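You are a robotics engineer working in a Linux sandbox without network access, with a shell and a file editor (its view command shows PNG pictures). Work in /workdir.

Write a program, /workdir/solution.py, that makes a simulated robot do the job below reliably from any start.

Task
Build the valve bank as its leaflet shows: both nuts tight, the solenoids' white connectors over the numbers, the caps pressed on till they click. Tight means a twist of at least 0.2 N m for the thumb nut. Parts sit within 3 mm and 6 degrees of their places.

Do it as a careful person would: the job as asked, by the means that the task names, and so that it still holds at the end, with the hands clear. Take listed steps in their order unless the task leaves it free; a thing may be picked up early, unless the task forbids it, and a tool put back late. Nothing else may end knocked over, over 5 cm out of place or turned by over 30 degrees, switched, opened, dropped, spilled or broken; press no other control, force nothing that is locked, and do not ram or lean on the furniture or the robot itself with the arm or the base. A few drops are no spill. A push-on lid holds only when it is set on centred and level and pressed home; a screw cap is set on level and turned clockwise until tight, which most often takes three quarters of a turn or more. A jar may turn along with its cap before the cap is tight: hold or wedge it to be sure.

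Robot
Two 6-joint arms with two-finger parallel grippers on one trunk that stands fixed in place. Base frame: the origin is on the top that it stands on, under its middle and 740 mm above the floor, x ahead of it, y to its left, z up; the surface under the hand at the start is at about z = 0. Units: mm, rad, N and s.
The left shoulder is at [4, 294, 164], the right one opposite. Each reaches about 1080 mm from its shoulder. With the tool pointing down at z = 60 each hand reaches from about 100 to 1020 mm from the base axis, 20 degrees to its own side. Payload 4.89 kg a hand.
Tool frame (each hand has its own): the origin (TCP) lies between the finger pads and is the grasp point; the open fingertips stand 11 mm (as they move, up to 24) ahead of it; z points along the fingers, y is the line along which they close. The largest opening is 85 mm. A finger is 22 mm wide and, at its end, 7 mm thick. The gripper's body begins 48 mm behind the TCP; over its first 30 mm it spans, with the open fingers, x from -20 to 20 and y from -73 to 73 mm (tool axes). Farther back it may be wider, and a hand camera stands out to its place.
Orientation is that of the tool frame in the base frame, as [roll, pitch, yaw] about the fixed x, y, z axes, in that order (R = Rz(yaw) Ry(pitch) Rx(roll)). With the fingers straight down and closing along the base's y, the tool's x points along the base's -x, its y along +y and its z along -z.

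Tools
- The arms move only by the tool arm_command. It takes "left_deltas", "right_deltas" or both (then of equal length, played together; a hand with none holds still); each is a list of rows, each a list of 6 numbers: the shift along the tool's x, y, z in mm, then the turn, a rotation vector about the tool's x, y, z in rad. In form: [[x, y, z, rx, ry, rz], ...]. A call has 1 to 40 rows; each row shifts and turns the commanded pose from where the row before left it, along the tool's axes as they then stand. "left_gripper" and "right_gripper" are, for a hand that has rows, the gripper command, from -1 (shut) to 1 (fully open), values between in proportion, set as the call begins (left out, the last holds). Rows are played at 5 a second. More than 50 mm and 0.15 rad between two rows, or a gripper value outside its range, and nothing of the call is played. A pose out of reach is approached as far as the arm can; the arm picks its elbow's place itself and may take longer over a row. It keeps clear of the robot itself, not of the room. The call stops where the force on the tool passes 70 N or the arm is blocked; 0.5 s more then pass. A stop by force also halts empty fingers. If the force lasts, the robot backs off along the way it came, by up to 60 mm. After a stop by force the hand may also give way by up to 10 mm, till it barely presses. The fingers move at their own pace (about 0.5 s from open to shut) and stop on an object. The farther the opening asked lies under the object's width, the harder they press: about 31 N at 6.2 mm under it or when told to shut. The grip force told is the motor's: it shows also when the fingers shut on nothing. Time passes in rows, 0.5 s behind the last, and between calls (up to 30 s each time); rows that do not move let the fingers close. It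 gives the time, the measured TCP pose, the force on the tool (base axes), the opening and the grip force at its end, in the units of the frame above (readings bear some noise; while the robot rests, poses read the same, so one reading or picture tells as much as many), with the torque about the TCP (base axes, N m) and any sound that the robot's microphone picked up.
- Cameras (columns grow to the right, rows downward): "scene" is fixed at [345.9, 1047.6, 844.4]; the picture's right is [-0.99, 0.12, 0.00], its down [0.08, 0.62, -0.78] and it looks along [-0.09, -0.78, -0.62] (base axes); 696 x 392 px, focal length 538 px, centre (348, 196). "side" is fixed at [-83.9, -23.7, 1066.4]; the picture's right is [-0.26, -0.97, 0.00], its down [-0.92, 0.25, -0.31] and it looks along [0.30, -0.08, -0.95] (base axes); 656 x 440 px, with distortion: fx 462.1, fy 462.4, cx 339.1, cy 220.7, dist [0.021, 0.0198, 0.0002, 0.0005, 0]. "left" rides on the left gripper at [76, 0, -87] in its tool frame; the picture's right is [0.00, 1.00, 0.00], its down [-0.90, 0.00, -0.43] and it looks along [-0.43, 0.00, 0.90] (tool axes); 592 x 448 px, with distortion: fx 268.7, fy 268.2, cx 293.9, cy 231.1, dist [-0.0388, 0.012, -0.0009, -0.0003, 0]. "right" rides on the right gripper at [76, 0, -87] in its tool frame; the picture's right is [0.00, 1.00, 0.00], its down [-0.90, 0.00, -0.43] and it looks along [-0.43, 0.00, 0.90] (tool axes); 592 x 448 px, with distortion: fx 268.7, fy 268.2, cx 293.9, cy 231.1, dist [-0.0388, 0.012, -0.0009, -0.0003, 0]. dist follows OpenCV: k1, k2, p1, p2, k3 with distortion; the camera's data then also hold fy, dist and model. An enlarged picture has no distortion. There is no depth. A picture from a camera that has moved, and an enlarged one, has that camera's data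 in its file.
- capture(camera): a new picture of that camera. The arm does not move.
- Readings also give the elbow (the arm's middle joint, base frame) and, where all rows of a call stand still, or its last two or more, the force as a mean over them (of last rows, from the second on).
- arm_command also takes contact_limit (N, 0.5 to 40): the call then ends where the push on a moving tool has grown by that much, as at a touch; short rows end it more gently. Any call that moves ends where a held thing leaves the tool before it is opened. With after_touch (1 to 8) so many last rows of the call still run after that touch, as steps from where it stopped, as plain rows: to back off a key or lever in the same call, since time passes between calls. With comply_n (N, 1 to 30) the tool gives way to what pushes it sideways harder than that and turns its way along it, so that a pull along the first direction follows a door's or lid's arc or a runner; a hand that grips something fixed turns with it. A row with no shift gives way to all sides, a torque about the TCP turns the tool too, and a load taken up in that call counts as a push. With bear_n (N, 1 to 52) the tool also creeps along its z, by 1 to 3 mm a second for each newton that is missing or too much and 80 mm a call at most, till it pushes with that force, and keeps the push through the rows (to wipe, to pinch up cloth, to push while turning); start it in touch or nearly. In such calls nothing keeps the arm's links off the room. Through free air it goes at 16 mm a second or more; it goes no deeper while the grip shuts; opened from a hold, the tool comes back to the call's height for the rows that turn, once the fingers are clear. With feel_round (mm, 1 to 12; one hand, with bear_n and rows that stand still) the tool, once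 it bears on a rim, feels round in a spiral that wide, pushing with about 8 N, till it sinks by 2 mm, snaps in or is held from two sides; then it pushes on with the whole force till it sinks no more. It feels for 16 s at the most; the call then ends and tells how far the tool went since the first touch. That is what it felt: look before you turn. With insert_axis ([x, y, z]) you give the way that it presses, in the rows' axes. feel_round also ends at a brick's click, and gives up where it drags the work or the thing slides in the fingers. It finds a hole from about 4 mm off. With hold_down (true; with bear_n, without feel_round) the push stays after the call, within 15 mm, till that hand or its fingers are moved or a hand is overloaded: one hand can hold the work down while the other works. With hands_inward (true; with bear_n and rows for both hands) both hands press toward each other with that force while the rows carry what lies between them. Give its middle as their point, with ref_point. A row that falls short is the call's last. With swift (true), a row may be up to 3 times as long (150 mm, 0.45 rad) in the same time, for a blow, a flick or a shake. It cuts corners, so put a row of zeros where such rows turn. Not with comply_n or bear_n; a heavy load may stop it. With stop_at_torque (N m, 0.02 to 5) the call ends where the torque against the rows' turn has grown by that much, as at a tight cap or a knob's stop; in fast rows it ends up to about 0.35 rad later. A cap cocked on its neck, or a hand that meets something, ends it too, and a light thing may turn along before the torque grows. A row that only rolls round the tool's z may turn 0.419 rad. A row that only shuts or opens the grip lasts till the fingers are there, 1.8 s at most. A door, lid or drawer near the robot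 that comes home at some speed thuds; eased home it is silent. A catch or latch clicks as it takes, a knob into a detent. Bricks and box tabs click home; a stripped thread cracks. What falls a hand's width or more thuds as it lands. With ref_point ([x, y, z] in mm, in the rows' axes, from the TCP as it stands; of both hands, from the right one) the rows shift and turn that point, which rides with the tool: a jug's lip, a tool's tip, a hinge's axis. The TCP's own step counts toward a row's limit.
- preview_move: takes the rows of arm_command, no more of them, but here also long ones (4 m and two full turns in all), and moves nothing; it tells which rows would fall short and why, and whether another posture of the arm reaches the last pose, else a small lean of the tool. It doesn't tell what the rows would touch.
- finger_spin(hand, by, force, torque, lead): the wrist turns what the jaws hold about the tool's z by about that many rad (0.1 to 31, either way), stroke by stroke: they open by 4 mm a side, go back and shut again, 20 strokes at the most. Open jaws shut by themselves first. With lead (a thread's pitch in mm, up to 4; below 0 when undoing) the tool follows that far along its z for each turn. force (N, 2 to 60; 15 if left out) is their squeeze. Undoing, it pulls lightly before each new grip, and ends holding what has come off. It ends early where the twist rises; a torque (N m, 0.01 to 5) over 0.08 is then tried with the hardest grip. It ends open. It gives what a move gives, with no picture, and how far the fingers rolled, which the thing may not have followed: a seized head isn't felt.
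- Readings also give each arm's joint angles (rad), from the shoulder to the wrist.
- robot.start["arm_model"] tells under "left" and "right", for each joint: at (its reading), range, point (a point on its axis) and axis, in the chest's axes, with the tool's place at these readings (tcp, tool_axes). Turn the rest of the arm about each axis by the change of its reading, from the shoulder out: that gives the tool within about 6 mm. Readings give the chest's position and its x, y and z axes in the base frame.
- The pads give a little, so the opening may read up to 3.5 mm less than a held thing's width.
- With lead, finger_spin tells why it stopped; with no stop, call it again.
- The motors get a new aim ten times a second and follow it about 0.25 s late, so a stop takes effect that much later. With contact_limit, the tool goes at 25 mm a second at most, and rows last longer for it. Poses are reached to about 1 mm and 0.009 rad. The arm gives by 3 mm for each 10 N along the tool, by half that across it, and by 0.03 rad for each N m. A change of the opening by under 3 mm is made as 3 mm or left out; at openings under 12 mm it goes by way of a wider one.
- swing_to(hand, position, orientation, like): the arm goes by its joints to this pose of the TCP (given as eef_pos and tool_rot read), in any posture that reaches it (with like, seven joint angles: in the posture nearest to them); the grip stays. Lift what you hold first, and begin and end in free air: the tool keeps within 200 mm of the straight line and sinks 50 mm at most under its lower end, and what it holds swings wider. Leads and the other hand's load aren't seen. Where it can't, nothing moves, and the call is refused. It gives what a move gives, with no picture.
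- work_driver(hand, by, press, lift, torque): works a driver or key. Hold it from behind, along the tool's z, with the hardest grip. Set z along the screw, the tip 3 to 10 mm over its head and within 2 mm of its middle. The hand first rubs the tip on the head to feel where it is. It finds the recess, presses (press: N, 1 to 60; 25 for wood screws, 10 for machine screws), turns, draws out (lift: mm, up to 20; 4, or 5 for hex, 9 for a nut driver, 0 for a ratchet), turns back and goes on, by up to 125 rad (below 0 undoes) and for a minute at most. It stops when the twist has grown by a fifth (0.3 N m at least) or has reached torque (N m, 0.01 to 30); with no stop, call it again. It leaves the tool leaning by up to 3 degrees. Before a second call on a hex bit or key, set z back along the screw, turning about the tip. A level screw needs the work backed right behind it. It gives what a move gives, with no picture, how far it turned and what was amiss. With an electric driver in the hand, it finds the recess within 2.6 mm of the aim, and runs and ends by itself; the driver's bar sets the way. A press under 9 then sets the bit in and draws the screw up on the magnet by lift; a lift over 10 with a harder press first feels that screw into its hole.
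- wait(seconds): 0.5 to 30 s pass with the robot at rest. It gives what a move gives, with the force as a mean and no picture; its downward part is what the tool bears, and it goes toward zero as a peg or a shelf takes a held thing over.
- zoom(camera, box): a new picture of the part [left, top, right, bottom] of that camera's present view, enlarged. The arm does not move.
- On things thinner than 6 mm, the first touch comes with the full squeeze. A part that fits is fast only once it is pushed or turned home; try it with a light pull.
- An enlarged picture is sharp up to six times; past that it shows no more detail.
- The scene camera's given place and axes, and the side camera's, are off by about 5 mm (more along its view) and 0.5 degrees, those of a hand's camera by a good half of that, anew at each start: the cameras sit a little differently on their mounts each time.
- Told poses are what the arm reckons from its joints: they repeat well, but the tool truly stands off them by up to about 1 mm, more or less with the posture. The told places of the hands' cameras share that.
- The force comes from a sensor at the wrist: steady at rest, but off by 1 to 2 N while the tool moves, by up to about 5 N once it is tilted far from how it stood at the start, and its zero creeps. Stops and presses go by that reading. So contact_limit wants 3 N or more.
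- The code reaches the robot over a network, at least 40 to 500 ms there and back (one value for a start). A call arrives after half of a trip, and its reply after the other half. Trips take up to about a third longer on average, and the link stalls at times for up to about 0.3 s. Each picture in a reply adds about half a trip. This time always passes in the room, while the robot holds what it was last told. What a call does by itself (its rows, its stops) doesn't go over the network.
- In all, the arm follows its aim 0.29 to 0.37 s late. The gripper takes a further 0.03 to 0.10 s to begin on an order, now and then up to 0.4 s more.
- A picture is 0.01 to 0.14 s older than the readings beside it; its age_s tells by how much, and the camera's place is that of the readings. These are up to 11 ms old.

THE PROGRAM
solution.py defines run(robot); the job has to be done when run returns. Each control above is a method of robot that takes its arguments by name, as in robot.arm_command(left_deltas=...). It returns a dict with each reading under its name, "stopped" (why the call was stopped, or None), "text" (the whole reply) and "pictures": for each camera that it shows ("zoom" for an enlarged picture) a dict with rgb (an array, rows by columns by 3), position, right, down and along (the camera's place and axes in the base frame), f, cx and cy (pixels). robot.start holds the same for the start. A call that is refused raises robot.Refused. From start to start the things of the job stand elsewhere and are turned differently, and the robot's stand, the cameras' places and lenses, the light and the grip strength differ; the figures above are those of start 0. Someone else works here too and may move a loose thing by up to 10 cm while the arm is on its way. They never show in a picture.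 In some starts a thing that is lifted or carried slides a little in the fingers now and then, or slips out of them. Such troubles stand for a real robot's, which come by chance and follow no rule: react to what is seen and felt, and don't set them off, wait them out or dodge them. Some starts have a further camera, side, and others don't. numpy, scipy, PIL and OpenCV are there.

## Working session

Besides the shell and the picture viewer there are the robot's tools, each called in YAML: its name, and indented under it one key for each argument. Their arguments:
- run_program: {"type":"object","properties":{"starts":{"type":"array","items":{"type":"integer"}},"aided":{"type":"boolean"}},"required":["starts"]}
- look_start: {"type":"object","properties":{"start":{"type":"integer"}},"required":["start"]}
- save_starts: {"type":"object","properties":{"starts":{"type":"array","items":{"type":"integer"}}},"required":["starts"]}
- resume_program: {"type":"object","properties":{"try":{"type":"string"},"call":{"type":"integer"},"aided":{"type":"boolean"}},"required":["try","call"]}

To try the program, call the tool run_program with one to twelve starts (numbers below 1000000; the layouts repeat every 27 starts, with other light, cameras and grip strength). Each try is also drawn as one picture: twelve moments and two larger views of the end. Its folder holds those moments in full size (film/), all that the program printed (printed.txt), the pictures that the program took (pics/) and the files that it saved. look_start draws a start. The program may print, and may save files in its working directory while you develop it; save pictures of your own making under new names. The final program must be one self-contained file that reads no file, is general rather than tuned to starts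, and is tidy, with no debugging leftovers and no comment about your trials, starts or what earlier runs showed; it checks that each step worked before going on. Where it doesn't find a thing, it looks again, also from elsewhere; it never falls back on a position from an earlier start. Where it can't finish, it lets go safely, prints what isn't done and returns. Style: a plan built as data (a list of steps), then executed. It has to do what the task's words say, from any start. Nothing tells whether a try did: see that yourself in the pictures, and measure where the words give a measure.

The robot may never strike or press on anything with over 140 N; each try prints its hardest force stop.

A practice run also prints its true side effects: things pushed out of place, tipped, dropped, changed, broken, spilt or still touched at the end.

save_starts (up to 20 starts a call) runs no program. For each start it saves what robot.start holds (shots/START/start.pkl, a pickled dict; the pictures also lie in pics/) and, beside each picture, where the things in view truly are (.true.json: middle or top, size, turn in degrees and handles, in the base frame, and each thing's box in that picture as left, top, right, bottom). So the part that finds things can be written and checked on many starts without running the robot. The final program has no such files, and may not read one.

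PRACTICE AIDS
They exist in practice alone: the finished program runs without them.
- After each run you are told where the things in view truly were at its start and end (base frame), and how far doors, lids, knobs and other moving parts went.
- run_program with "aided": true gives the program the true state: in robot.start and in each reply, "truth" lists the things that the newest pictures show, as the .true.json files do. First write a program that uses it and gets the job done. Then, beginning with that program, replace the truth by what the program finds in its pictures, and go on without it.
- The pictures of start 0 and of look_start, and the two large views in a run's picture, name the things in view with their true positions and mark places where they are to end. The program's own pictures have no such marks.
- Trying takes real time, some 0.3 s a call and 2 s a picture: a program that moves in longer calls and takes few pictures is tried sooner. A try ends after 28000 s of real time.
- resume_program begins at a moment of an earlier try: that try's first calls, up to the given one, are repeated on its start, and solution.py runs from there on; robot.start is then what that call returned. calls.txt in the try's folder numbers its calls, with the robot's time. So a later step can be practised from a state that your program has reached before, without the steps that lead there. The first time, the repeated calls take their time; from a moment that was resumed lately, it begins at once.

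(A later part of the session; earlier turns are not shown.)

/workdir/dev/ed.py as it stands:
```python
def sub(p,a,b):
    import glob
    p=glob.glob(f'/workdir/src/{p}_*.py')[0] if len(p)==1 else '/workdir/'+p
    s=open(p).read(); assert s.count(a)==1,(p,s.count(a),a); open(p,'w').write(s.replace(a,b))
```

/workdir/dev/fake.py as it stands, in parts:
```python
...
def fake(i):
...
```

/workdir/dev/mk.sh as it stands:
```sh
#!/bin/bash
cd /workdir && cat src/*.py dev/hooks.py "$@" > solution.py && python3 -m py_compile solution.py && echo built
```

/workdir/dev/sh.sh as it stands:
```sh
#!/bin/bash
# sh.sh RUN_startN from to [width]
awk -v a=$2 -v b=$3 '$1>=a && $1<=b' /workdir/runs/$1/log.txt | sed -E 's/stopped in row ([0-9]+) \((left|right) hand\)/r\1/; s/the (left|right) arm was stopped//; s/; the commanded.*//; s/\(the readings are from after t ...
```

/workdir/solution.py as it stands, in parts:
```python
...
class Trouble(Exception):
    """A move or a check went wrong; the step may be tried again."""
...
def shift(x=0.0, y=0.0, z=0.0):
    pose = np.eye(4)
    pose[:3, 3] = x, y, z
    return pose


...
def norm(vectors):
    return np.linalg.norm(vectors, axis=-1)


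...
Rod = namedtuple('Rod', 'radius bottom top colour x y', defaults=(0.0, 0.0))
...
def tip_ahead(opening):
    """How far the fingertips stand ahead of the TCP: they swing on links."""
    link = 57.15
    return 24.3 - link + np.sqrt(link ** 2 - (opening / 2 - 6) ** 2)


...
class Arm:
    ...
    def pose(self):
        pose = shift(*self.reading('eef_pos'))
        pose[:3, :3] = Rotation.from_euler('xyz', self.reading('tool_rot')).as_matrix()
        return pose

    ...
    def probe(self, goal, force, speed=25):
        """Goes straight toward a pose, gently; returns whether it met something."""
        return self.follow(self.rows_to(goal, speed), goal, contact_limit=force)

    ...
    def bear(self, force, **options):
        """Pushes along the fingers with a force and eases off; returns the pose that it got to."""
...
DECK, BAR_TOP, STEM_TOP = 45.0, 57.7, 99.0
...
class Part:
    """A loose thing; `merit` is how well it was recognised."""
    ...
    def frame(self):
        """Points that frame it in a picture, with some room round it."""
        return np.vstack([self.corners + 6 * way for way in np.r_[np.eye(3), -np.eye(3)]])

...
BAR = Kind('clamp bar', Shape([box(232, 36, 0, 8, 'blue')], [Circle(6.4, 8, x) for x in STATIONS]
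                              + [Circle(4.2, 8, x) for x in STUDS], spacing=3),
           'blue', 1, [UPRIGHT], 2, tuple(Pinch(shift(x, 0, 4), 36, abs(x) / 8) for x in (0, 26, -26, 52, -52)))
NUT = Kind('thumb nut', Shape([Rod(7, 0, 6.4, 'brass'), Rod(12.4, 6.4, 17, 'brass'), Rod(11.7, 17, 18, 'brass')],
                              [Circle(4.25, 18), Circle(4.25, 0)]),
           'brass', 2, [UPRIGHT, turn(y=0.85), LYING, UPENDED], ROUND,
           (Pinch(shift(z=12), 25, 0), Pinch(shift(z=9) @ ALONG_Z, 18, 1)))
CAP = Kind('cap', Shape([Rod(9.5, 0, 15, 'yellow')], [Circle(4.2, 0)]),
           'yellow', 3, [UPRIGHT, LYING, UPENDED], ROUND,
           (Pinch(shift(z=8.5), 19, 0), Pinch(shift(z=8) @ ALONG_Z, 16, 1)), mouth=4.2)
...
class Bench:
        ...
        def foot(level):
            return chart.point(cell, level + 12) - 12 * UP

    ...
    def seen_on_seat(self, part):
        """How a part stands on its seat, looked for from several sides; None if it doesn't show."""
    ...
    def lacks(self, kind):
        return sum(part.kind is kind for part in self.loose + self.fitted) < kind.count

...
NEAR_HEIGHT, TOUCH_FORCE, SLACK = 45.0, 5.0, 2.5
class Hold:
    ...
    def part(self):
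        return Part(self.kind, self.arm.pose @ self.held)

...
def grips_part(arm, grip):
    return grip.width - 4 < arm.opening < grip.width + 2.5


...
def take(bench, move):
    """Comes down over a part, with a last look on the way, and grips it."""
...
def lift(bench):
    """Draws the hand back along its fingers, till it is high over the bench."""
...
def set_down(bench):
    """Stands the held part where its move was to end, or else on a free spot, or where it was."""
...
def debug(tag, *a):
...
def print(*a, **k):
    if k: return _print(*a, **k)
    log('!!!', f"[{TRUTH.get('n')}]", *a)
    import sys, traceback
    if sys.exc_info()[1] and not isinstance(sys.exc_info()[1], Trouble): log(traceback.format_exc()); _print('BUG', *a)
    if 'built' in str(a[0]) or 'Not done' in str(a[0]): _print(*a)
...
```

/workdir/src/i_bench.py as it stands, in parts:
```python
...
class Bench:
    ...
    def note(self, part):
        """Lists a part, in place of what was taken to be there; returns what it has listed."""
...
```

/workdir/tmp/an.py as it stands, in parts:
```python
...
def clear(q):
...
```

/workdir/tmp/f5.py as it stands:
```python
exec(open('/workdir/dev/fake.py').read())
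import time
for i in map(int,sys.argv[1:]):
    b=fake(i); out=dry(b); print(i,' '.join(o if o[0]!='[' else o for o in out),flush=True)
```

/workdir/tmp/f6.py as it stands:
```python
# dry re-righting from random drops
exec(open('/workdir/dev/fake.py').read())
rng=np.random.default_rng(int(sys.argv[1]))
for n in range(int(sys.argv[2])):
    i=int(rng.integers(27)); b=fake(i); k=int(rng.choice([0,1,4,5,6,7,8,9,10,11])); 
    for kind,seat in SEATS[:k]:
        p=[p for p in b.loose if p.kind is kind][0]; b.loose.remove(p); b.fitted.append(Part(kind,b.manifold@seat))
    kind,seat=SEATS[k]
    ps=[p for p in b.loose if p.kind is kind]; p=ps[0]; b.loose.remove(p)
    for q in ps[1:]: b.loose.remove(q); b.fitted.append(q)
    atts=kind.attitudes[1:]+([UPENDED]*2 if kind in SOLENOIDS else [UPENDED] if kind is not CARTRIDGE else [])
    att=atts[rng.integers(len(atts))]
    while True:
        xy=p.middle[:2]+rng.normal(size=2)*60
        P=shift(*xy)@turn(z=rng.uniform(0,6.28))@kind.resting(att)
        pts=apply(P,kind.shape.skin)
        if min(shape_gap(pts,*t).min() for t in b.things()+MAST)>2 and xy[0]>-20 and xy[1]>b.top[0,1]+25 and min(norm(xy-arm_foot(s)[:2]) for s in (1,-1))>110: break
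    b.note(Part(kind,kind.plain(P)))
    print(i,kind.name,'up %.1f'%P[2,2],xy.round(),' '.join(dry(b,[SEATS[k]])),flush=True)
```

```bash
cd /workdir; dev/sh.sh 032_start24 1060 1300 170 | grep -v ' id ' | head -50
```

```text
 1063 [483] r7: the torque grew by the amount asked 
 1063 [483] stroke r7: the torqu tcp [254.3 -3. 89.5] F [-0.3, 0.6, 1.1] Tz 0.02 w 24.9 g 24.0 q5 -0.73
 1074 [487] r7: the torque grew by the amount asked 
 1074 [487] check r7: the torqu tcp [254.4 -3.7 90.1] F [-0.3, -0.6, 0.1] Tz -0.12 w 24.9 g 23.2 q5 -2.42
 1077 [488] wrench None tcp [254.4 -3.8 90. ] F [-0.1, -0.4, 0.5] Tz 0.14 w 25.2 g 24.1 q5 -2.07
 1081 [489] wrench None tcp [254.2 -3.8 89.9] F [0.2, -0.2, 0.5] Tz 0.23 w 25.2 g 23.2 q5 -1.71
 1084 [490] wrench None tcp [254.2 -3.8 89.8] F [-0.2, -0.4, 0.4] Tz 0.03 w 24.9 g 23.8 q5 -1.34
 1087 [491] wrench None tcp [254.1 -3.6 89.7] F [-0.6, -0.3, 0.7] Tz 0.16 w 25.2 g 23.7 q5 -0.99
 1091 [492] wrench None tcp [254.1 -3.6 89.7] F [-0.3, 0.4, 0.0] Tz 0.27 w 25.2 g 24.0 q5 -0.63
 1094 [493] wrench None tcp [254.3 -3.5 89.7] F [-0.2, -0.7, 0.5] Tz 0.09 w 24.9 g 24.5 q5 -0.26
 1100 [496] confirm087 [ 1.07 -1.67 1.44] yaw -0.0 s 0.92 156 true [ 0.3 -0.1 0.3] -104.0 0
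 1100 [496] === DONE thumb nut 1 tight t 839.0
 1117 [503] near089 right thumb nut w 25 lean 0.17 relay [223.3 136.8 12.4] fit [0.4 0.3] s 0.71 dz 0.0 true [-1.3 -0.3 0.6] 35.0 90
 1123 [507] gripped090 w 24.9 g 23.5 fit [1.2 0.4] s 0.76 off [ 0. -1.3 -0.1] slide [-1.1 1.5] 0.1 s 0.81 true [-1.3 -0.6 -0.4] 34.0 90
 1153 [513] r5: TOUCH 
 1172 [523] near092 right thumb nut w 25 lean 0.33 relay [367.2 49.6 5.3] fit [-0.1 -0.8] s 0.65 dz -0.0 true [0. 2.2 0.8] -125.0 53
 1179 [527] gripped093 w 24.9 g 24.4 fit [-0.8 -0.9] s 0.62 off [-0.4 -1. 0. ] slide [0.5 0. ] 3.5 s 0.83 true [-0.2 2.1 0.8] -125.0 53
 1206 [534] r5: TOUCH 
 1224 [543] near095 right thumb nut w 25 lean 0.00 [ 344.7 -301.5 0. ] fit [-0.3 -0. ] s 0.90 dz 0.0 true [ 1.3 0.5 -0. ] -167.0 0
 1232 [547] gripped096 w 24.4 g 24.0 fit [-1.2 -0.5] s 0.91 off [-1.1 -1.2 1.4] slide [ 0.3 -0.4] -0.5 s 0.91 true [ 2. 1. -0.] -166.0 1
 1258 [552] gauge097 w 24.4 still 0.95 of 77 med 0.05 slide [ 0.1 -0.2] -0.8 s 0.91 true [ 0.3 -0.4 0.5] 89.0 1
 1260 [553] manifold098 [ 253.78 -103.09 0. ] [ 0.11 -0.16 0. ] s 0.75 320
 1273 [558] left 10.7 tcp [ 254.1 -204.6 107.8] F [-0.2, -0.7, -0.2] Tz 0.0 w 24.4 g 24.0 q5 -2.53
 1275 [559] r3: TOUCH 
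 1279 [561] left 0.1 tcp [ 254.3 -203.9 97.4] F [-0.8, -0.5, 4.0] Tz -0.01 w 24.4 g 23.9 q5 -2.52
 1295 [562] started tcp [ 254.3 -203.4 95.9] F [-3.9, 1.7, 1.2] Tz 0.01 w 24.4 g 23.9 q5 2.81
 1297 [563] r4: TOUCH 
 1297 [563] pulled tcp [ 254.3 -203.4 95.9] F [-0.7, 0.2, 0.4] Tz -0.02 w 24.4 g 24.0 q5 2.81
 1299 [564] === DONE thumb nut onto stud 2 t 964.2
```

```bash
cd /workdir; grep -n '!!!' runs/032_start24/log.txt | cut -c1-120; dev/sh.sh 032_start24 400 640 150 | grep -v ' id ' | head -50
```

```text
50:  327 !!! [158] clamp bar over the stems: the right arm was stopped: stopped in row 5 (right hand): the held thing le
56:  352 !!! [178] clamp bar over the stems: the right arm was stopped: stopped in row 5 (right hand): the held thing le
78:  442 !!! [240] thumb nut onto stud 1: the thumb nut does not go onto its seat
84:  472 !!! [259] thumb nut onto stud 1: the right arm was stopped: stopped in row 3 (right hand): the force on the too
97:  541 !!! [291] thumb nut onto stud 1: the thumb nut does not go onto its seat
99:  543 !!! [292] thumb nut onto stud 1: the right arm was stopped: stopped in row 3 (right hand): the held thing left 
105:  590 !!! [314] thumb nut onto stud 1: the right arm was stopped: stopped in row 3 (right hand): the force on the to
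107:  592 !!! [315] thumb nut onto stud 1: the right arm was stopped: stopped in row 3 (right hand): the held thing left
120:  684 !!! [353] thumb nut onto stud 1: the thumb nut does not go onto its seat
122:  686 !!! [354] thumb nut onto stud 1: the right arm was stopped: stopped in row 3 (right hand): the held thing left
128:  732 !!! [373] thumb nut onto stud 1: the right arm was stopped: stopped in row 3 (right hand): the force on the to
130:  734 !!! [374] thumb nut onto stud 1: the right arm was stopped: stopped in row 3 (right hand): the held thing left
136:  786 !!! [394] thumb nut onto stud 1: the right arm was stopped: stopped in row 3 (right hand): the force on the to
138:  788 !!! [395] thumb nut onto stud 1: the right arm was stopped: stopped in row 4 (right hand): the held thing left
228: 1566 !!! [659] black solenoid onto station 2: the black solenoid has slid in the fingers
301: 2034 !!! [868] The valve bank is built.
 403 [222] gripped047 w 24.4 g 24.0 fit [1. 0.2] s 0.91 off [ 0.1 -1. 0.6] slide [ 0.3 -0.4] -0.7 s 0.88 true [-0.5 0.7 -0. ] -76.0 1
 413 [227] gauge048 w 24.4 still 0.60 of 77 med 0.27 slide [-1.3 -0.1] -3.0 s 0.34 true [ 1. -0.7 -7.3] 30.0 1
 415 [228] manifold049 [ 253.91 -103.63 0. ] [-0.38 1.2 -0. ] s 0.86 334
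 420 [233] left 11.1 tcp [254.1 -5. 107.4] F [-0.1, 0.1, -0.1] Tz -0.01 w 24.4 g 23.8 q5 -2.56
 421 [234] r2: TOUCH 
 424 [236] left 10.2 tcp [253.8 -5. 106.7] F [-0.4, -0.4, 4.3] Tz 0.01 w 0.0 g 19.5 q5 -2.56
 439 [238] left 10.1 tcp [255.5 -4.1 106.6] F [-0.4, 0.0, 3.7] Tz -0.02 w 0.0 g 19.5 q5 -2.56
 442 [240] left 10.1 tcp [255.5 -3.9 106.6] F [-0.2, -0.1, 3.2] Tz -0.02 w 0.0 g 19.6 q5 -2.56
 442 !!! [240] thumb nut onto stud 1: the thumb nut does not go onto its seat
 466 [253] near052 right thumb nut w 25 lean 0.00 [254. -2.9 65.3] fit [-0.1 0.5] s 0.78 dz 0.0 true [-0. -0.1 -0.3] 36.0 0
 471 [258] gripped053 w 25.2 g 23.2 fit [-0.1 1. ] s 0.90 off [-0.6 -1. 0.4] slide [ 0.4 -0.6] -0.5 s 0.91 true [ 0.1 -0.3 -0.3] 37.0 0
 472 [259] r3: the force on the tool passed its limit at 70 N 
 472 !!! [259] thumb nut onto stud 1: : r3: the force on the tool passed its limit at 70 N 
 497 [272] near056 right thumb nut w 25 lean 0.00 [254. -2.8 65.3] fit [-0.1 0.4] s 0.81 dz 0.0 true [-0. -0.2 -0.3] 40.0 0
 502 [277] gripped057 w 24.9 g 24.0 fit [-0. 1.] s 0.88 off [-0.1 -1. -0.6] slide [ 0.2 -0.3] -0.6 s 0.91 true [ 0. -0.4 -0.3] 41.0 0
 515 [282] gauge058 w 24.9 still 0.73 of 77 med 0.31 slide [0.7 3.9] 2.8 s 0.74 true [ 0.4 0.2 -4.6] 57.0 0
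 517 [283] manifold059 [ 253.6 -103.4 0. ] [-0.31 0.23 0. ] s 0.84 347
 521 [285] left 11.0 tcp [253.9 -4.6 106.1] F [-0.2, -0.4, -0.1] Tz 0.0 w 24.9 g 24.0 q5 -2.56
 523 [286] r3: TOUCH 
 527 [288] left 4.7 tcp [254. -3.9 99.9] F [-0.6, -0.8, 2.9] Tz -0.07 w 24.9 g 23.7 q5 -2.56
 535 [289] r5: it sank and bears again, or is held from two sides 
 535 [289] left 4.5 tcp [254.2 -3.7 99.6] F [0.4, -0.1, 0.2] Tz -0.05 w 24.9 g 24.0 q5 -2.56
 541 [291] left 4.3 tcp [254.2 -3.7 99.6] F [-0.9, -1.7, 5.5] Tz -0.04 w 24.9 g 23.7 q5 -2.56
 541 !!! [291] thumb nut onto stud 1: the thumb nut does not go onto its seat
 543 [292] r3: the held thing left the tool 
 543 !!! [292] thumb nut onto stud 1: : r3: the held thing left the tool
 575 [305] near062 right thumb nut w 25 lean 0.00 [254. -2.8 65.3] fit [-0.1 0.4] s 0.79 dz 0.0 true [ 0. -0.2 -0.3] 57.0 0
 589 [313] gripped063 w 25.2 g 24.1 fit [0. 0.9] s 0.87 off [ 0.1 -0.9 0.1] slide [ 0.5 -0.6] -0.3 s 0.89 true [-0. -0.4 -0.3] 57.0 0
 590 [314] r3: the force on the tool passed its limit at 70 N 
 590 !!! [314] thumb nut onto stud 1: : r3: the force on the tool passed its limit at 70 N 
 592 [315] r3: the held thing left the tool 
 592 !!! [315] thumb nut onto stud 1: : r3: the held thing left the tool
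 628 [328] near066 right thumb nut w 25 lean 0.00 [254.1 -2.9 65.3] fit [0.6 0.1] s 0.79 dz 0.0 true [-0.1 -0.1 -0.3] 57.0 0
 640 [336] gripped067 w 25.2 g 23.9 fit [-0.1 1. ] s 0.89 off [-0.4 -1. -0.1] slide [ 0.4 -0.5] -0.4 s 0.91 true [ 0. -0.2 -0.3] 57.0 0
```

```bash
cd /workdir; cp -r src tmp/src_032; cat > tmp/e1.py <<'EOF'
import sys; sys.path.insert(0,'/workdir/dev')
from ed import sub
# step without `rest`
sub('l', '''# `seat` is the part's place in the manifold's frame. Coming down, it meets the bank at the
# height `entry`, and once the step's `actions` are through it stands at the height `rest`.
Step = namedtuple('Step', 'title actions kind seat entry rest')
DEPTH_TOLERANCE, CAP_HEIGHT = 3.5, 16.0
''', '''# Once its `actions` are through, a step's part stands at `seat`, in the manifold's frame.
# On its way down there it meets the bank at the height `entry`.
Step = namedtuple('Step', 'title actions kind seat entry')
DEPTH_TOLERANCE, CAP_HEIGHT = 3.5, 16.0
''')
sub('l', '''    bench.open_seats = [(step.kind, np.r_[seat[:2, 3], z]) for z in (seat[2, 3], step.rest)]
''', '''    bench.open_seat = Part(step.kind, seat)
''')
sub('l', '''            take(bench, move)
        lift(bench)
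        if move.goal is None:
            return
        set_down(bench)
''', '''            take(bench, move)
        if move.goal is None:
            return
        lift(bench)
        set_down(bench)
''')
sub('l', '''    """Brings the held part right over its seat."""
    arm, hold = bench.arm, bench.hold
    seat = bench.manifold @ step.seat
''', '''    """Brings the held part right over its seat, unless it is a nut that is on its thread already."""
    arm, hold = bench.arm, bench.hold
    if is_threaded(bench):
        return
    lift(bench)
    seat = bench.manifold @ step.seat
''')
sub('l', '''
    def left(tool):
        debug('left', (tool @ hold.held)[2, 3] - step.rest)
        return (tool @ hold.held)[2, 3] - step.rest

    arm.heard.clear()
    arm.probe(shift(z=-left(arm.pose) - DEPTH_TOLERANCE) @ arm.aim, TOUCH_FORCE)
    for options in ({'comply_n': 3}, {'feel_round': 4}, {'comply_n': 3}):
        if left(arm.bear(6 if step.kind in (NUT, CAP) else 10, **options)) < DEPTH_TOLERANCE:
            return
''', '''    level = step.seat[2, 3]
    tolerance = np.clip(0.3 * (step.entry - level), DEPTH_TOLERANCE, 2 * DEPTH_TOLERANCE)
    arm.heard.clear()
    arm.probe(shift(z=level - DEPTH_TOLERANCE - hold.part.pose[2, 3]) @ arm.aim, TOUCH_FORCE)
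    for options in ({'comply_n': 3}, {'feel_round': 4}, {'comply_n': 3}):
        tool = arm.bear(6 if step.kind in (NUT, CAP) else 10, **options)
        debug('left', (tool @ hold.held)[2, 3] - level)
        if not grips_part(arm, hold.grip):
            raise Trouble(f'the {step.kind.name} has slipped out of the fingers')
        if (tool @ hold.held)[2, 3] < level + tolerance:
            return
''')
sub('l', '''    if not arm.probe(shift(z=6) @ arm.aim, 9, speed=8):
''', '''    if not is_threaded(bench):
''')
sub('l', '''    top = (bench.manifold @ step.seat @ shift(z=CAP_HEIGHT + 1))[:3, 3]
''', '''    top = (bench.manifold @ step.seat @ shift(z=CAP_HEIGHT))[:3, 3]
''')
sub('l', '''        pose = arm.bear(force)
        debug('press', force, pose[2, 3] - tip_ahead(0))
''', '''        arm.bear(force)
        debug('press', force, arm.pose[2, 3] - tip_ahead(0))
''')
sub('l', '''    part = Part(step.kind, shift(z=step.rest - step.seat[2, 3]) @ bench.manifold @ step.seat)
''', '''    part = Part(step.kind, bench.manifold @ step.seat)
''')
sub('l', '''shift(x, 0, 22), DECK, 22) for''', '''shift(x, 0, 22), DECK) for''')
sub('l', '''STEM_TOP, BAR_TOP - 8)]''', '''STEM_TOP)]''')
sub('l', '''THREAD, NUT, shift(x, 0, BAR_TOP), 66, 65.3),''', '''THREAD, NUT, shift(x, 0, STUD_TOP - 0.7), STUD_TOP),''')
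sub('l', '''TIGHTEN, NUT, shift(x, 0, BAR_TOP), 66, BAR_TOP)]''', '''TIGHTEN, NUT, shift(x, 0, BAR_TOP), STUD_TOP)]''')
sub('l', '''shift(x, 0, BAR_TOP), STEM_TOP, BAR_TOP)
''', '''shift(x, 0, BAR_TOP), STEM_TOP)
''')
sub('l', '''shift(x, 0, 91), STEM_TOP, 91.7)''', '''shift(x, 0, 91.7), STEM_TOP)''')
sub('g', 'DECK, BAR_TOP, STEM_TOP = 45.0, 57.7, 99.0', 'DECK, BAR_TOP, STUD_TOP, STEM_TOP = 45.0, 57.7, 66.0, 99.0')
sub('g', "Rod(4, DECK, 66, 'steel', x)", "Rod(4, DECK, STUD_TOP, 'steel', x)")
sub('i', "self.manifold = self.leaflet = self.hold = None", "self.manifold = self.leaflet = self.hold = self.open_seat = None")
sub('i', '''        self.furniture, self.loose, self.fitted = [], [], []
        self.open_seats, self.failures = [], []
''', '''        self.furniture, self.loose, self.fitted, self.failures = [], [], [], []
''')
sub('i', '''        levels |= {seat[2] for each, seat in self.open_seats if each is kind and norm(foot(seat[2]) - seat) < 25}
''', '''        seat = self.open_seat.pose[:3, 3]
        if kind is self.open_seat.kind and norm(foot(seat[2]) - seat) < 25:
            levels.add(seat[2])
''')
sub('k', '''def come_over(''', '''def is_threaded(bench):
    """Whether the held part is a nut that stays where it is under a light pull."""
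    return bench.hold.kind is NUT and bench.arm.probe(bench.arm.aim @ shift(z=-12), 9, speed=8)


def come_over(''')
sub('k', '''        if not any(part.kind is kind for part in bench.loose):
            bench.loose += filter(None, [bench.seen_on_seat(Part(kind, seat))])
''', '''        if bench.lacks(kind):
            bench.loose += filter(None, [bench.seen_on_seat(bench.open_seat)])
''')
sub('k', '''    if bench.hold and not grips_part(arm, bench.hold.grip):
''', '''    if bench.hold and (not grips_part(arm, bench.hold.grip) or is_threaded(bench)):
''')
sub('k', '''            arm.probe(shift(z=-8) @ tool, 4, speed=15)
''', '''            arm.probe(shift(z=-8) @ tool, 4, speed=15)
        if hold.kind is BAR:
            arm.bear(10)  # levels it, should it have tipped in the fingers
''')
sub('j', '''    parts = parts[:kind.count - sum(part.kind is kind for part in bench.fitted)]
''', '''    seated = [part for part in parts if norm(part.pose[:3, 3] - seat[:3, 3]) < 20]
    parts = seated or parts[:kind.count - sum(part.kind is kind for part in bench.fitted)]
''')
EOF
python3 tmp/e1.py && dev/mk.sh; grep -n 'open_seat' src/*.py tmp/f5.py tmp/f6.py dev/*.py; cat > dev/final.py <<'EOF'
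import glob, re, py_compile
s = ''.join(open(p).read() for p in sorted(glob.glob('/workdir/src/*.py')))
s = ''.join(l for l in s.splitlines(True) if not l.strip().startswith('debug('))
assert 'debug' not in s
open('/workdir/solution.py', 'w').write(s); py_compile.compile('/workdir/solution.py', doraise=True); print('final built', s.count('\n'), 'lines')
EOF
python3 -c "import pyflakes" ; python3 -c "import pycodestyle"
```

```text
built
src/i_bench.py:17:        self.manifold = self.leaflet = self.hold = self.open_seat = None
src/i_bench.py:154:        seat = self.open_seat.pose[:3, 3]
src/i_bench.py:155:        if kind is self.open_seat.kind and norm(foot(seat[2]) - seat) < 25:
src/k_handling.py:69:            bench.loose += filter(None, [bench.seen_on_seat(bench.open_seat)])
src/l_job.py:16:    bench.open_seat = Part(step.kind, seat)
dev/fake.py:13:    b.loose=[]; b.fitted=[]; b.open_seats=[]; b.failures=[]; b.leeway=0Traceback (most recent call last):
  File "<string>", line 1, in <module>
    import pyflakes
ModuleNotFoundError: No module named 'pyflakes'
Traceback (most recent call last):
  File "<string>", line 1, in <module>
    import pycodestyle
ModuleNotFoundError: No module named 'pycodestyle'
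```

```bash
cd /workdir; cat > tmp/e2.py <<'EOF'
import sys; sys.path.insert(0,'/workdir/dev')
from ed import sub
sub('k', '''        if bench.lacks(kind):
            bench.loose += filter(None, [bench.seen_on_seat(bench.open_seat)])
''', '''        seated = bench.lacks(kind) and bench.seen_on_seat(bench.open_seat)
        if seated:
            bench.note(seated)
''')
sub('dev/fake.py', 'b.open_seats=[]', 'b.open_seat=None')
EOF
python3 tmp/e2.py; dev/mk.sh; cat src/b_shapes.py src/c_view.py | head -300
```

```text
built

# ---------------------------------------------------------------- shapes

Box = namedtuple('Box', 'low high colour')
Rod = namedtuple('Rod', 'radius bottom top colour x y', defaults=(0.0, 0.0))
Circle = namedtuple('Circle', 'radius z x y', defaults=(0.0, 0.0))


def box(length, width, bottom, top, colour, x=0.0, y=0.0):
    return Box(np.array([x - length / 2, y - width / 2, bottom]),
               np.array([x + length / 2, y + width / 2, top]), colour)


def ring(radius, z, x, y, count):
    """Points on a level circle, and its tangents there."""
    angle = np.arange(count) * 2 * PI / count
    c, s = np.cos(angle), np.sin(angle)
    return np.c_[x + radius * c, y + radius * s, np.full(count, z)], np.c_[-s, c, 0 * c]


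def line(start, end, spacing):
    """Points on a straight edge, its corners left out, and its direction there."""
    start, end = np.asarray(start, float), np.asarray(end, float)
    length = norm(end - start)
    count = max(2, int(length / spacing))
    share = (np.arange(count)[:, None] + 1) / (count + 1)
    return start + share * (end - start), np.tile((end - start) / length, (count, 1))


def hull_points(solid):
    if isinstance(solid, Box):
        return np.array(list(itertools.product(*zip(solid.low, solid.high))))
    return np.vstack([ring(solid.radius, z, solid.x, solid.y, 16)[0]
                      for z in (solid.bottom, solid.top)])


def blocks(solid, points, eye):
    """Which of the points the solid hides from the eye."""
    skin = 0.25
    way = eye - points
    way = np.where(np.abs(way) < 1e-9, 1e-9, way)
    if isinstance(solid, Box):
        a, b = (solid.low + skin - points) / way, (solid.high - skin - points) / way
        enter, leave = np.minimum(a, b).max(1), np.maximum(a, b).min(1)
    else:
        a = (solid.bottom + skin - points[:, 2]) / way[:, 2]
        b = (solid.top - skin - points[:, 2]) / way[:, 2]
        out, flat = points[:, :2] - [solid.x, solid.y], way[:, :2]
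        square = (flat ** 2).sum(1)
        middle = -(out * flat).sum(1) / square
        spread = middle ** 2 - ((out ** 2).sum(1) - (solid.radius - skin) ** 2) / square
        half = np.where(spread > 0, np.sqrt(np.abs(spread)), -1.0)
        enter = np.maximum(np.minimum(a, b), middle - half)
        leave = np.minimum(np.maximum(a, b), middle + half)
    return (enter < leave) & (leave > 0) & (enter < 1)


def solid_gap(solid, points):
    """How far the points lie outside the solid; below zero inside it."""
    if isinstance(solid, Box):
        over = np.maximum(solid.low - points, points - solid.high)
    else:
        z = points[..., 2]
        over = np.stack([norm(points[..., :2] - [solid.x, solid.y]) - solid.radius,
                         np.maximum(solid.bottom - z, z - solid.top)], -1)
    return norm(np.maximum(over, 0)) + np.minimum(over.max(-1), 0)


class Shape:
    """Boxes and upright rods in a frame of their own. Circles are further edges, as of holes."""

    def __init__(self, solids, circles=(), spacing=2.0):
        self.solids, self.circles, self.spacing = list(solids), list(circles), spacing
        self.hulls = [hull_points(solid) for solid in self.solids]
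        self.corners = np.vstack(self.hulls)
        self.middle = (self.corners.min(0) + self.corners.max(0)) / 2
        self.radius = norm(self.corners - self.middle).max()

    @cached_property
    def creases(self):
        pieces = [self._circle(circle.radius, circle.z, circle) for circle in self.circles]
        for solid, corners in zip(self.solids, self.hulls):
            if isinstance(solid, Rod):
                pieces += [self._circle(solid.radius, z, solid) for z in (solid.bottom, solid.top)]
            else:
                pieces += [line(a, b, self.spacing) for a, b in itertools.combinations(corners, 2)
                           if (a != b).sum() == 1]
        return pieces

    @cached_property
    def skin(self):
        """Points all over its outside."""
        edges = [points[::6] for points, _ in self.creases[len(self.circles):]]
        return np.vstack([self.corners[::1 + len(self.corners) // 40], *edges])

    def _circle(self, radius, z, where):
        return ring(radius, z, where.x, where.y, int(max(24, 2 * PI * radius / self.spacing)))

    def bottom(self, pose):
        return (self.corners @ pose[2, :3]).min() + pose[2, 3]

    def moved(self, pose, values):
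        """A pose, shifted and turned along the base's axes; a turn leaves its bottom as high as it was."""
        middle = shift(*apply(pose, self.middle))
        turned = middle @ turn(*values[3:]) @ inverse(middle) @ pose
        return shift(*values[:2], values[2] + self.bottom(pose) - self.bottom(turned)) @ turned

    def gap(self, points):
        return np.min([solid_gap(solid, points) for solid in self.solids], axis=0)

    def hides(self, points, eye):
        return np.any([blocks(solid, points, eye) for solid in self.solids], axis=0)

    def far_to_near(self, eye):
        """The solids' numbers, in an order in which later ones hide earlier ones."""
        low = np.array([hull.min(0) for hull in self.hulls])
        high = np.array([hull.max(0) for hull in self.hulls])
        before = (((low[:, None] >= high) & (eye > high)) | ((high[:, None] <= low) & (eye < low))).any(2)
        return np.argsort(before.sum(1) - before.sum(0))

    def edges(self, eye):
        """The creases and outlines that are seen from the eye: points and tangents."""
        pieces = list(self.creases)
        for rod in self.solids:
            if isinstance(rod, Rod):
                out = eye[:2] - [rod.x, rod.y]
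                if norm(out) > rod.radius * 1.5:
                    for sign in (-1, 1):
                        angle = np.arctan2(out[1], out[0]) + sign * np.arccos(rod.radius / norm(out))
                        x, y = rod.x + rod.radius * np.cos(angle), rod.y + rod.radius * np.sin(angle)
                        pieces.append(line([x, y, rod.bottom], [x, y, rod.top], self.spacing))
        points, tangents = (np.vstack(part) for part in zip(*pieces))
        seen = ~self.hides(points, eye)
        return points[seen], tangents[seen]


# ---------------------------------------------------------------- pictures

class View:
    """A picture with its camera. `mount` is the camera's true pose in its `told` one."""

    def __init__(self, picture, told, mount):
        self.rgb = np.ascontiguousarray(picture['rgb'][..., :3])
        self.told, self.pose = told, told @ mount
        self.focal = np.array([picture['f'], picture.get('fy', picture['f'])], float)
        self.centre = np.array([picture['cx'], picture['cy']], float) - 0.5
        self.lens = np.array(picture.get('dist', np.zeros(5)), float)
        self.size = np.array(self.rgb.shape[1::-1])
        self.smooth = cv2.GaussianBlur(self.rgb.astype(np.float32), (0, 0), 0.8)
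        self.screens = []

    @cached_property
    def grain(self):
        """The slope that noise alone gives the picture, as `nearest_edges` measures it."""
        root = np.sqrt(self.smooth + 8)
        return np.median(norm(root[:, 2:] - root[:, :-2]))

    @property
    def eye(self):
        return self.pose[:3, 3]

    def pixels(self, points):
        """Where points of the camera's frame show; far outside if they are not ahead."""
        ahead = points[..., 2] > 5
        depth = np.where(ahead, points[..., 2], 1.0)
        x, y = points[..., 0] / depth, points[..., 1] / depth
        k1, k2, p1, p2, k3 = self.lens
        r2 = x * x + y * y
        gain = 1 + r2 * (k1 + r2 * (k2 + r2 * k3))
        bent = np.stack([x * gain + 2 * p1 * x * y + p2 * (r2 + 2 * x * x),
                         y * gain + p1 * (r2 + 2 * y * y) + 2 * p2 * x * y], -1)
        return np.where((ahead & (r2 < 4))[..., None], bent * self.focal + self.centre, -1e4)

    def project(self, points):
        return self.pixels(apply(inverse(self.pose), points))

    def inside(self, pixels, border=2):
        return ((pixels >= border) & (pixels < self.size - 1 - border)).all(-1)

    def screened(self, points):
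        """Which points lie behind the things that are known to stand in the way."""
        hidden = np.zeros(len(points), bool)
        for shape, pose in self.screens:
            back = inverse(pose)
            hidden |= shape.hides(apply(back, points), apply(back, self.eye))
        return hidden

    def on_level(self, pixel, z):
        """Where the ray through a pixel meets the level plane at height z."""
        flat = (np.asarray(pixel, float) - self.centre) / self.focal
        flat = cv2.undistortPoints(flat.reshape(1, 1, 2), np.eye(3), self.lens).ravel()
        ray = self.pose[:3, :3] @ np.r_[flat, 1.0]
        return self.eye + ray * (z - self.eye[2]) / min(ray[2], -1e-6)

    def slant(self, points):
        """How far from straight down (rad) the camera sees points."""
        return np.arctan2(norm(points[..., :2] - self.eye[:2]), self.eye[2] - points[..., 2])

    def scale(self, point):
        """Pixels to the mm at a point."""
        return self.focal[0] / max(apply(inverse(self.pose), point)[2], 5.0)

    def sample(self, pixels, image=None):
        pixels = pixels.astype(np.float32)
        return cv2.remap(self.smooth if image is None else image, pixels[..., 0], pixels[..., 1],
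                         cv2.INTER_LINEAR, borderMode=cv2.BORDER_REPLICATE)


def outline(view, shape, placed):
    """The visible edges of a shape at `placed` (camera frame): points, pixels, normals."""
    points, tangents = shape.edges(inverse(placed)[:3, 3])
    pixels = view.pixels(apply(placed, points))
    along = view.pixels(apply(placed, points + 0.1 * tangents)) - pixels
    keep = view.inside(pixels) & ~view.screened(apply(view.pose @ placed, points))
    normals = along[:, ::-1] * [1, -1] / (norm(along)[:, None] + 1e-9)
    return points[keep], pixels[keep], normals[keep]


def nearest_edges(view, pixels, normals, reach):
    """How far along its normal each pixel has an edge of the picture, and how strong."""
    count = int(np.ceil(reach)) + 2
    steps = np.arange(-count, count + 1.0)
    across = pixels[:, None] + steps[None, :, None] * normals[:, None]
    along = normals[:, None, ::-1] * [1.5, -1.5]
    profile = np.sqrt(sum(view.sample(across + k * along) for k in (-1, 0, 1)) / 3 + 8)
    slope = norm(profile[:, 2:] - profile[:, :-2])
    before, here, after = slope[:, :-2], slope[:, 1:-1], slope[:, 2:]
    steps = steps[2:-2]
    merit = np.where((here >= before) & (here > after), np.sqrt(here), 0)
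    merit = merit * np.exp(-(steps / reach) ** 2)
    best = np.arange(len(pixels)), merit.argmax(1)
    bend = np.minimum(before[best] - 2 * here[best] + after[best], -1e-6)
    fine = np.clip(0.5 * (before[best] - after[best]) / bend, -0.5, 0.5)
    return steps[best[1]] + fine, np.where(merit[best] > 0, here[best], 0)


Fit = namedtuple('Fit', 'values support count')
EDGE_CONTRAST = 0.3
FINE_REACHES = (3, 2, 1.5, 1, 0.7, 0.7)


def fit_edges(views, shape, place, spreads, reaches):
    """Fits a shape's edges to pictures.

    `place(values, view)` gives the shape's pose in a view's camera frame. The values begin
    at zero and are expected within `spreads`. Edges are sought within each of `reaches`
    (mm) in turn. The support is the share of the visible edges that the pictures show.
    """
    spreads = np.asarray(spreads, float)
    values, support, count = np.zeros(len(spreads)), 0.0, 0
    for reach in reaches:
        slopes, gaps, strengths, tolerances = [], [], [], []
        for view in views:
            placed = place(values, view)
            points, pixels, normals = outline(view, shape, placed)
            if len(points) < 8:
                continue
            scale = view.focal[0] / apply(placed, points)[:, 2].mean()
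            span = max(reach * scale, 2.0)
            gap, strength = nearest_edges(view, pixels, normals, span)
            nudged = [view.pixels(apply(place(values + nudge, view), points))
                      for nudge in np.diag(spreads * 1e-3)]
            slopes.append(np.stack([((n - pixels) * normals).sum(1) * 1e3 for n in nudged], 1))
            gaps.append(gap)
            strengths.append(strength)
            tolerances.append(np.full(len(gap), span / 4))
        if not gaps:
            return Fit(values, 0.0, 0)
        slope, gap, strength, tolerance = map(np.concatenate, (slopes, gaps, strengths, tolerances))
        trust = np.clip(strength / EDGE_CONTRAST - 0.7, 0, 2) / tolerance ** 2 / 8
        step = np.zeros(len(spreads))
        for _ in range(6):
            weight = trust / (1 + ((gap - slope @ step) / tolerance) ** 2)
            step = np.linalg.solve(slope.T * weight @ slope + np.eye(len(step)),
                                   slope.T @ (weight * gap) - values / spreads)
        values = values + step * spreads
        close = np.abs(gap - slope @ step) < 2 * tolerance
        support, count = np.mean(close & (strength > EDGE_CONTRAST)), len(gap)
    return Fit(values, support, count)


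def refine(views, shape, pose, spreads, reaches):
    """Fits a shape that is near a pose. `spreads` are for the values of `Shape.moved`."""
    fit = fit_edges(views, shape, lambda values, view: inverse(view.pose) @ shape.moved(pose, values),
                    np.maximum(spreads, 1e-4), reaches)
    return shape.moved(pose, fit.values), fit
```

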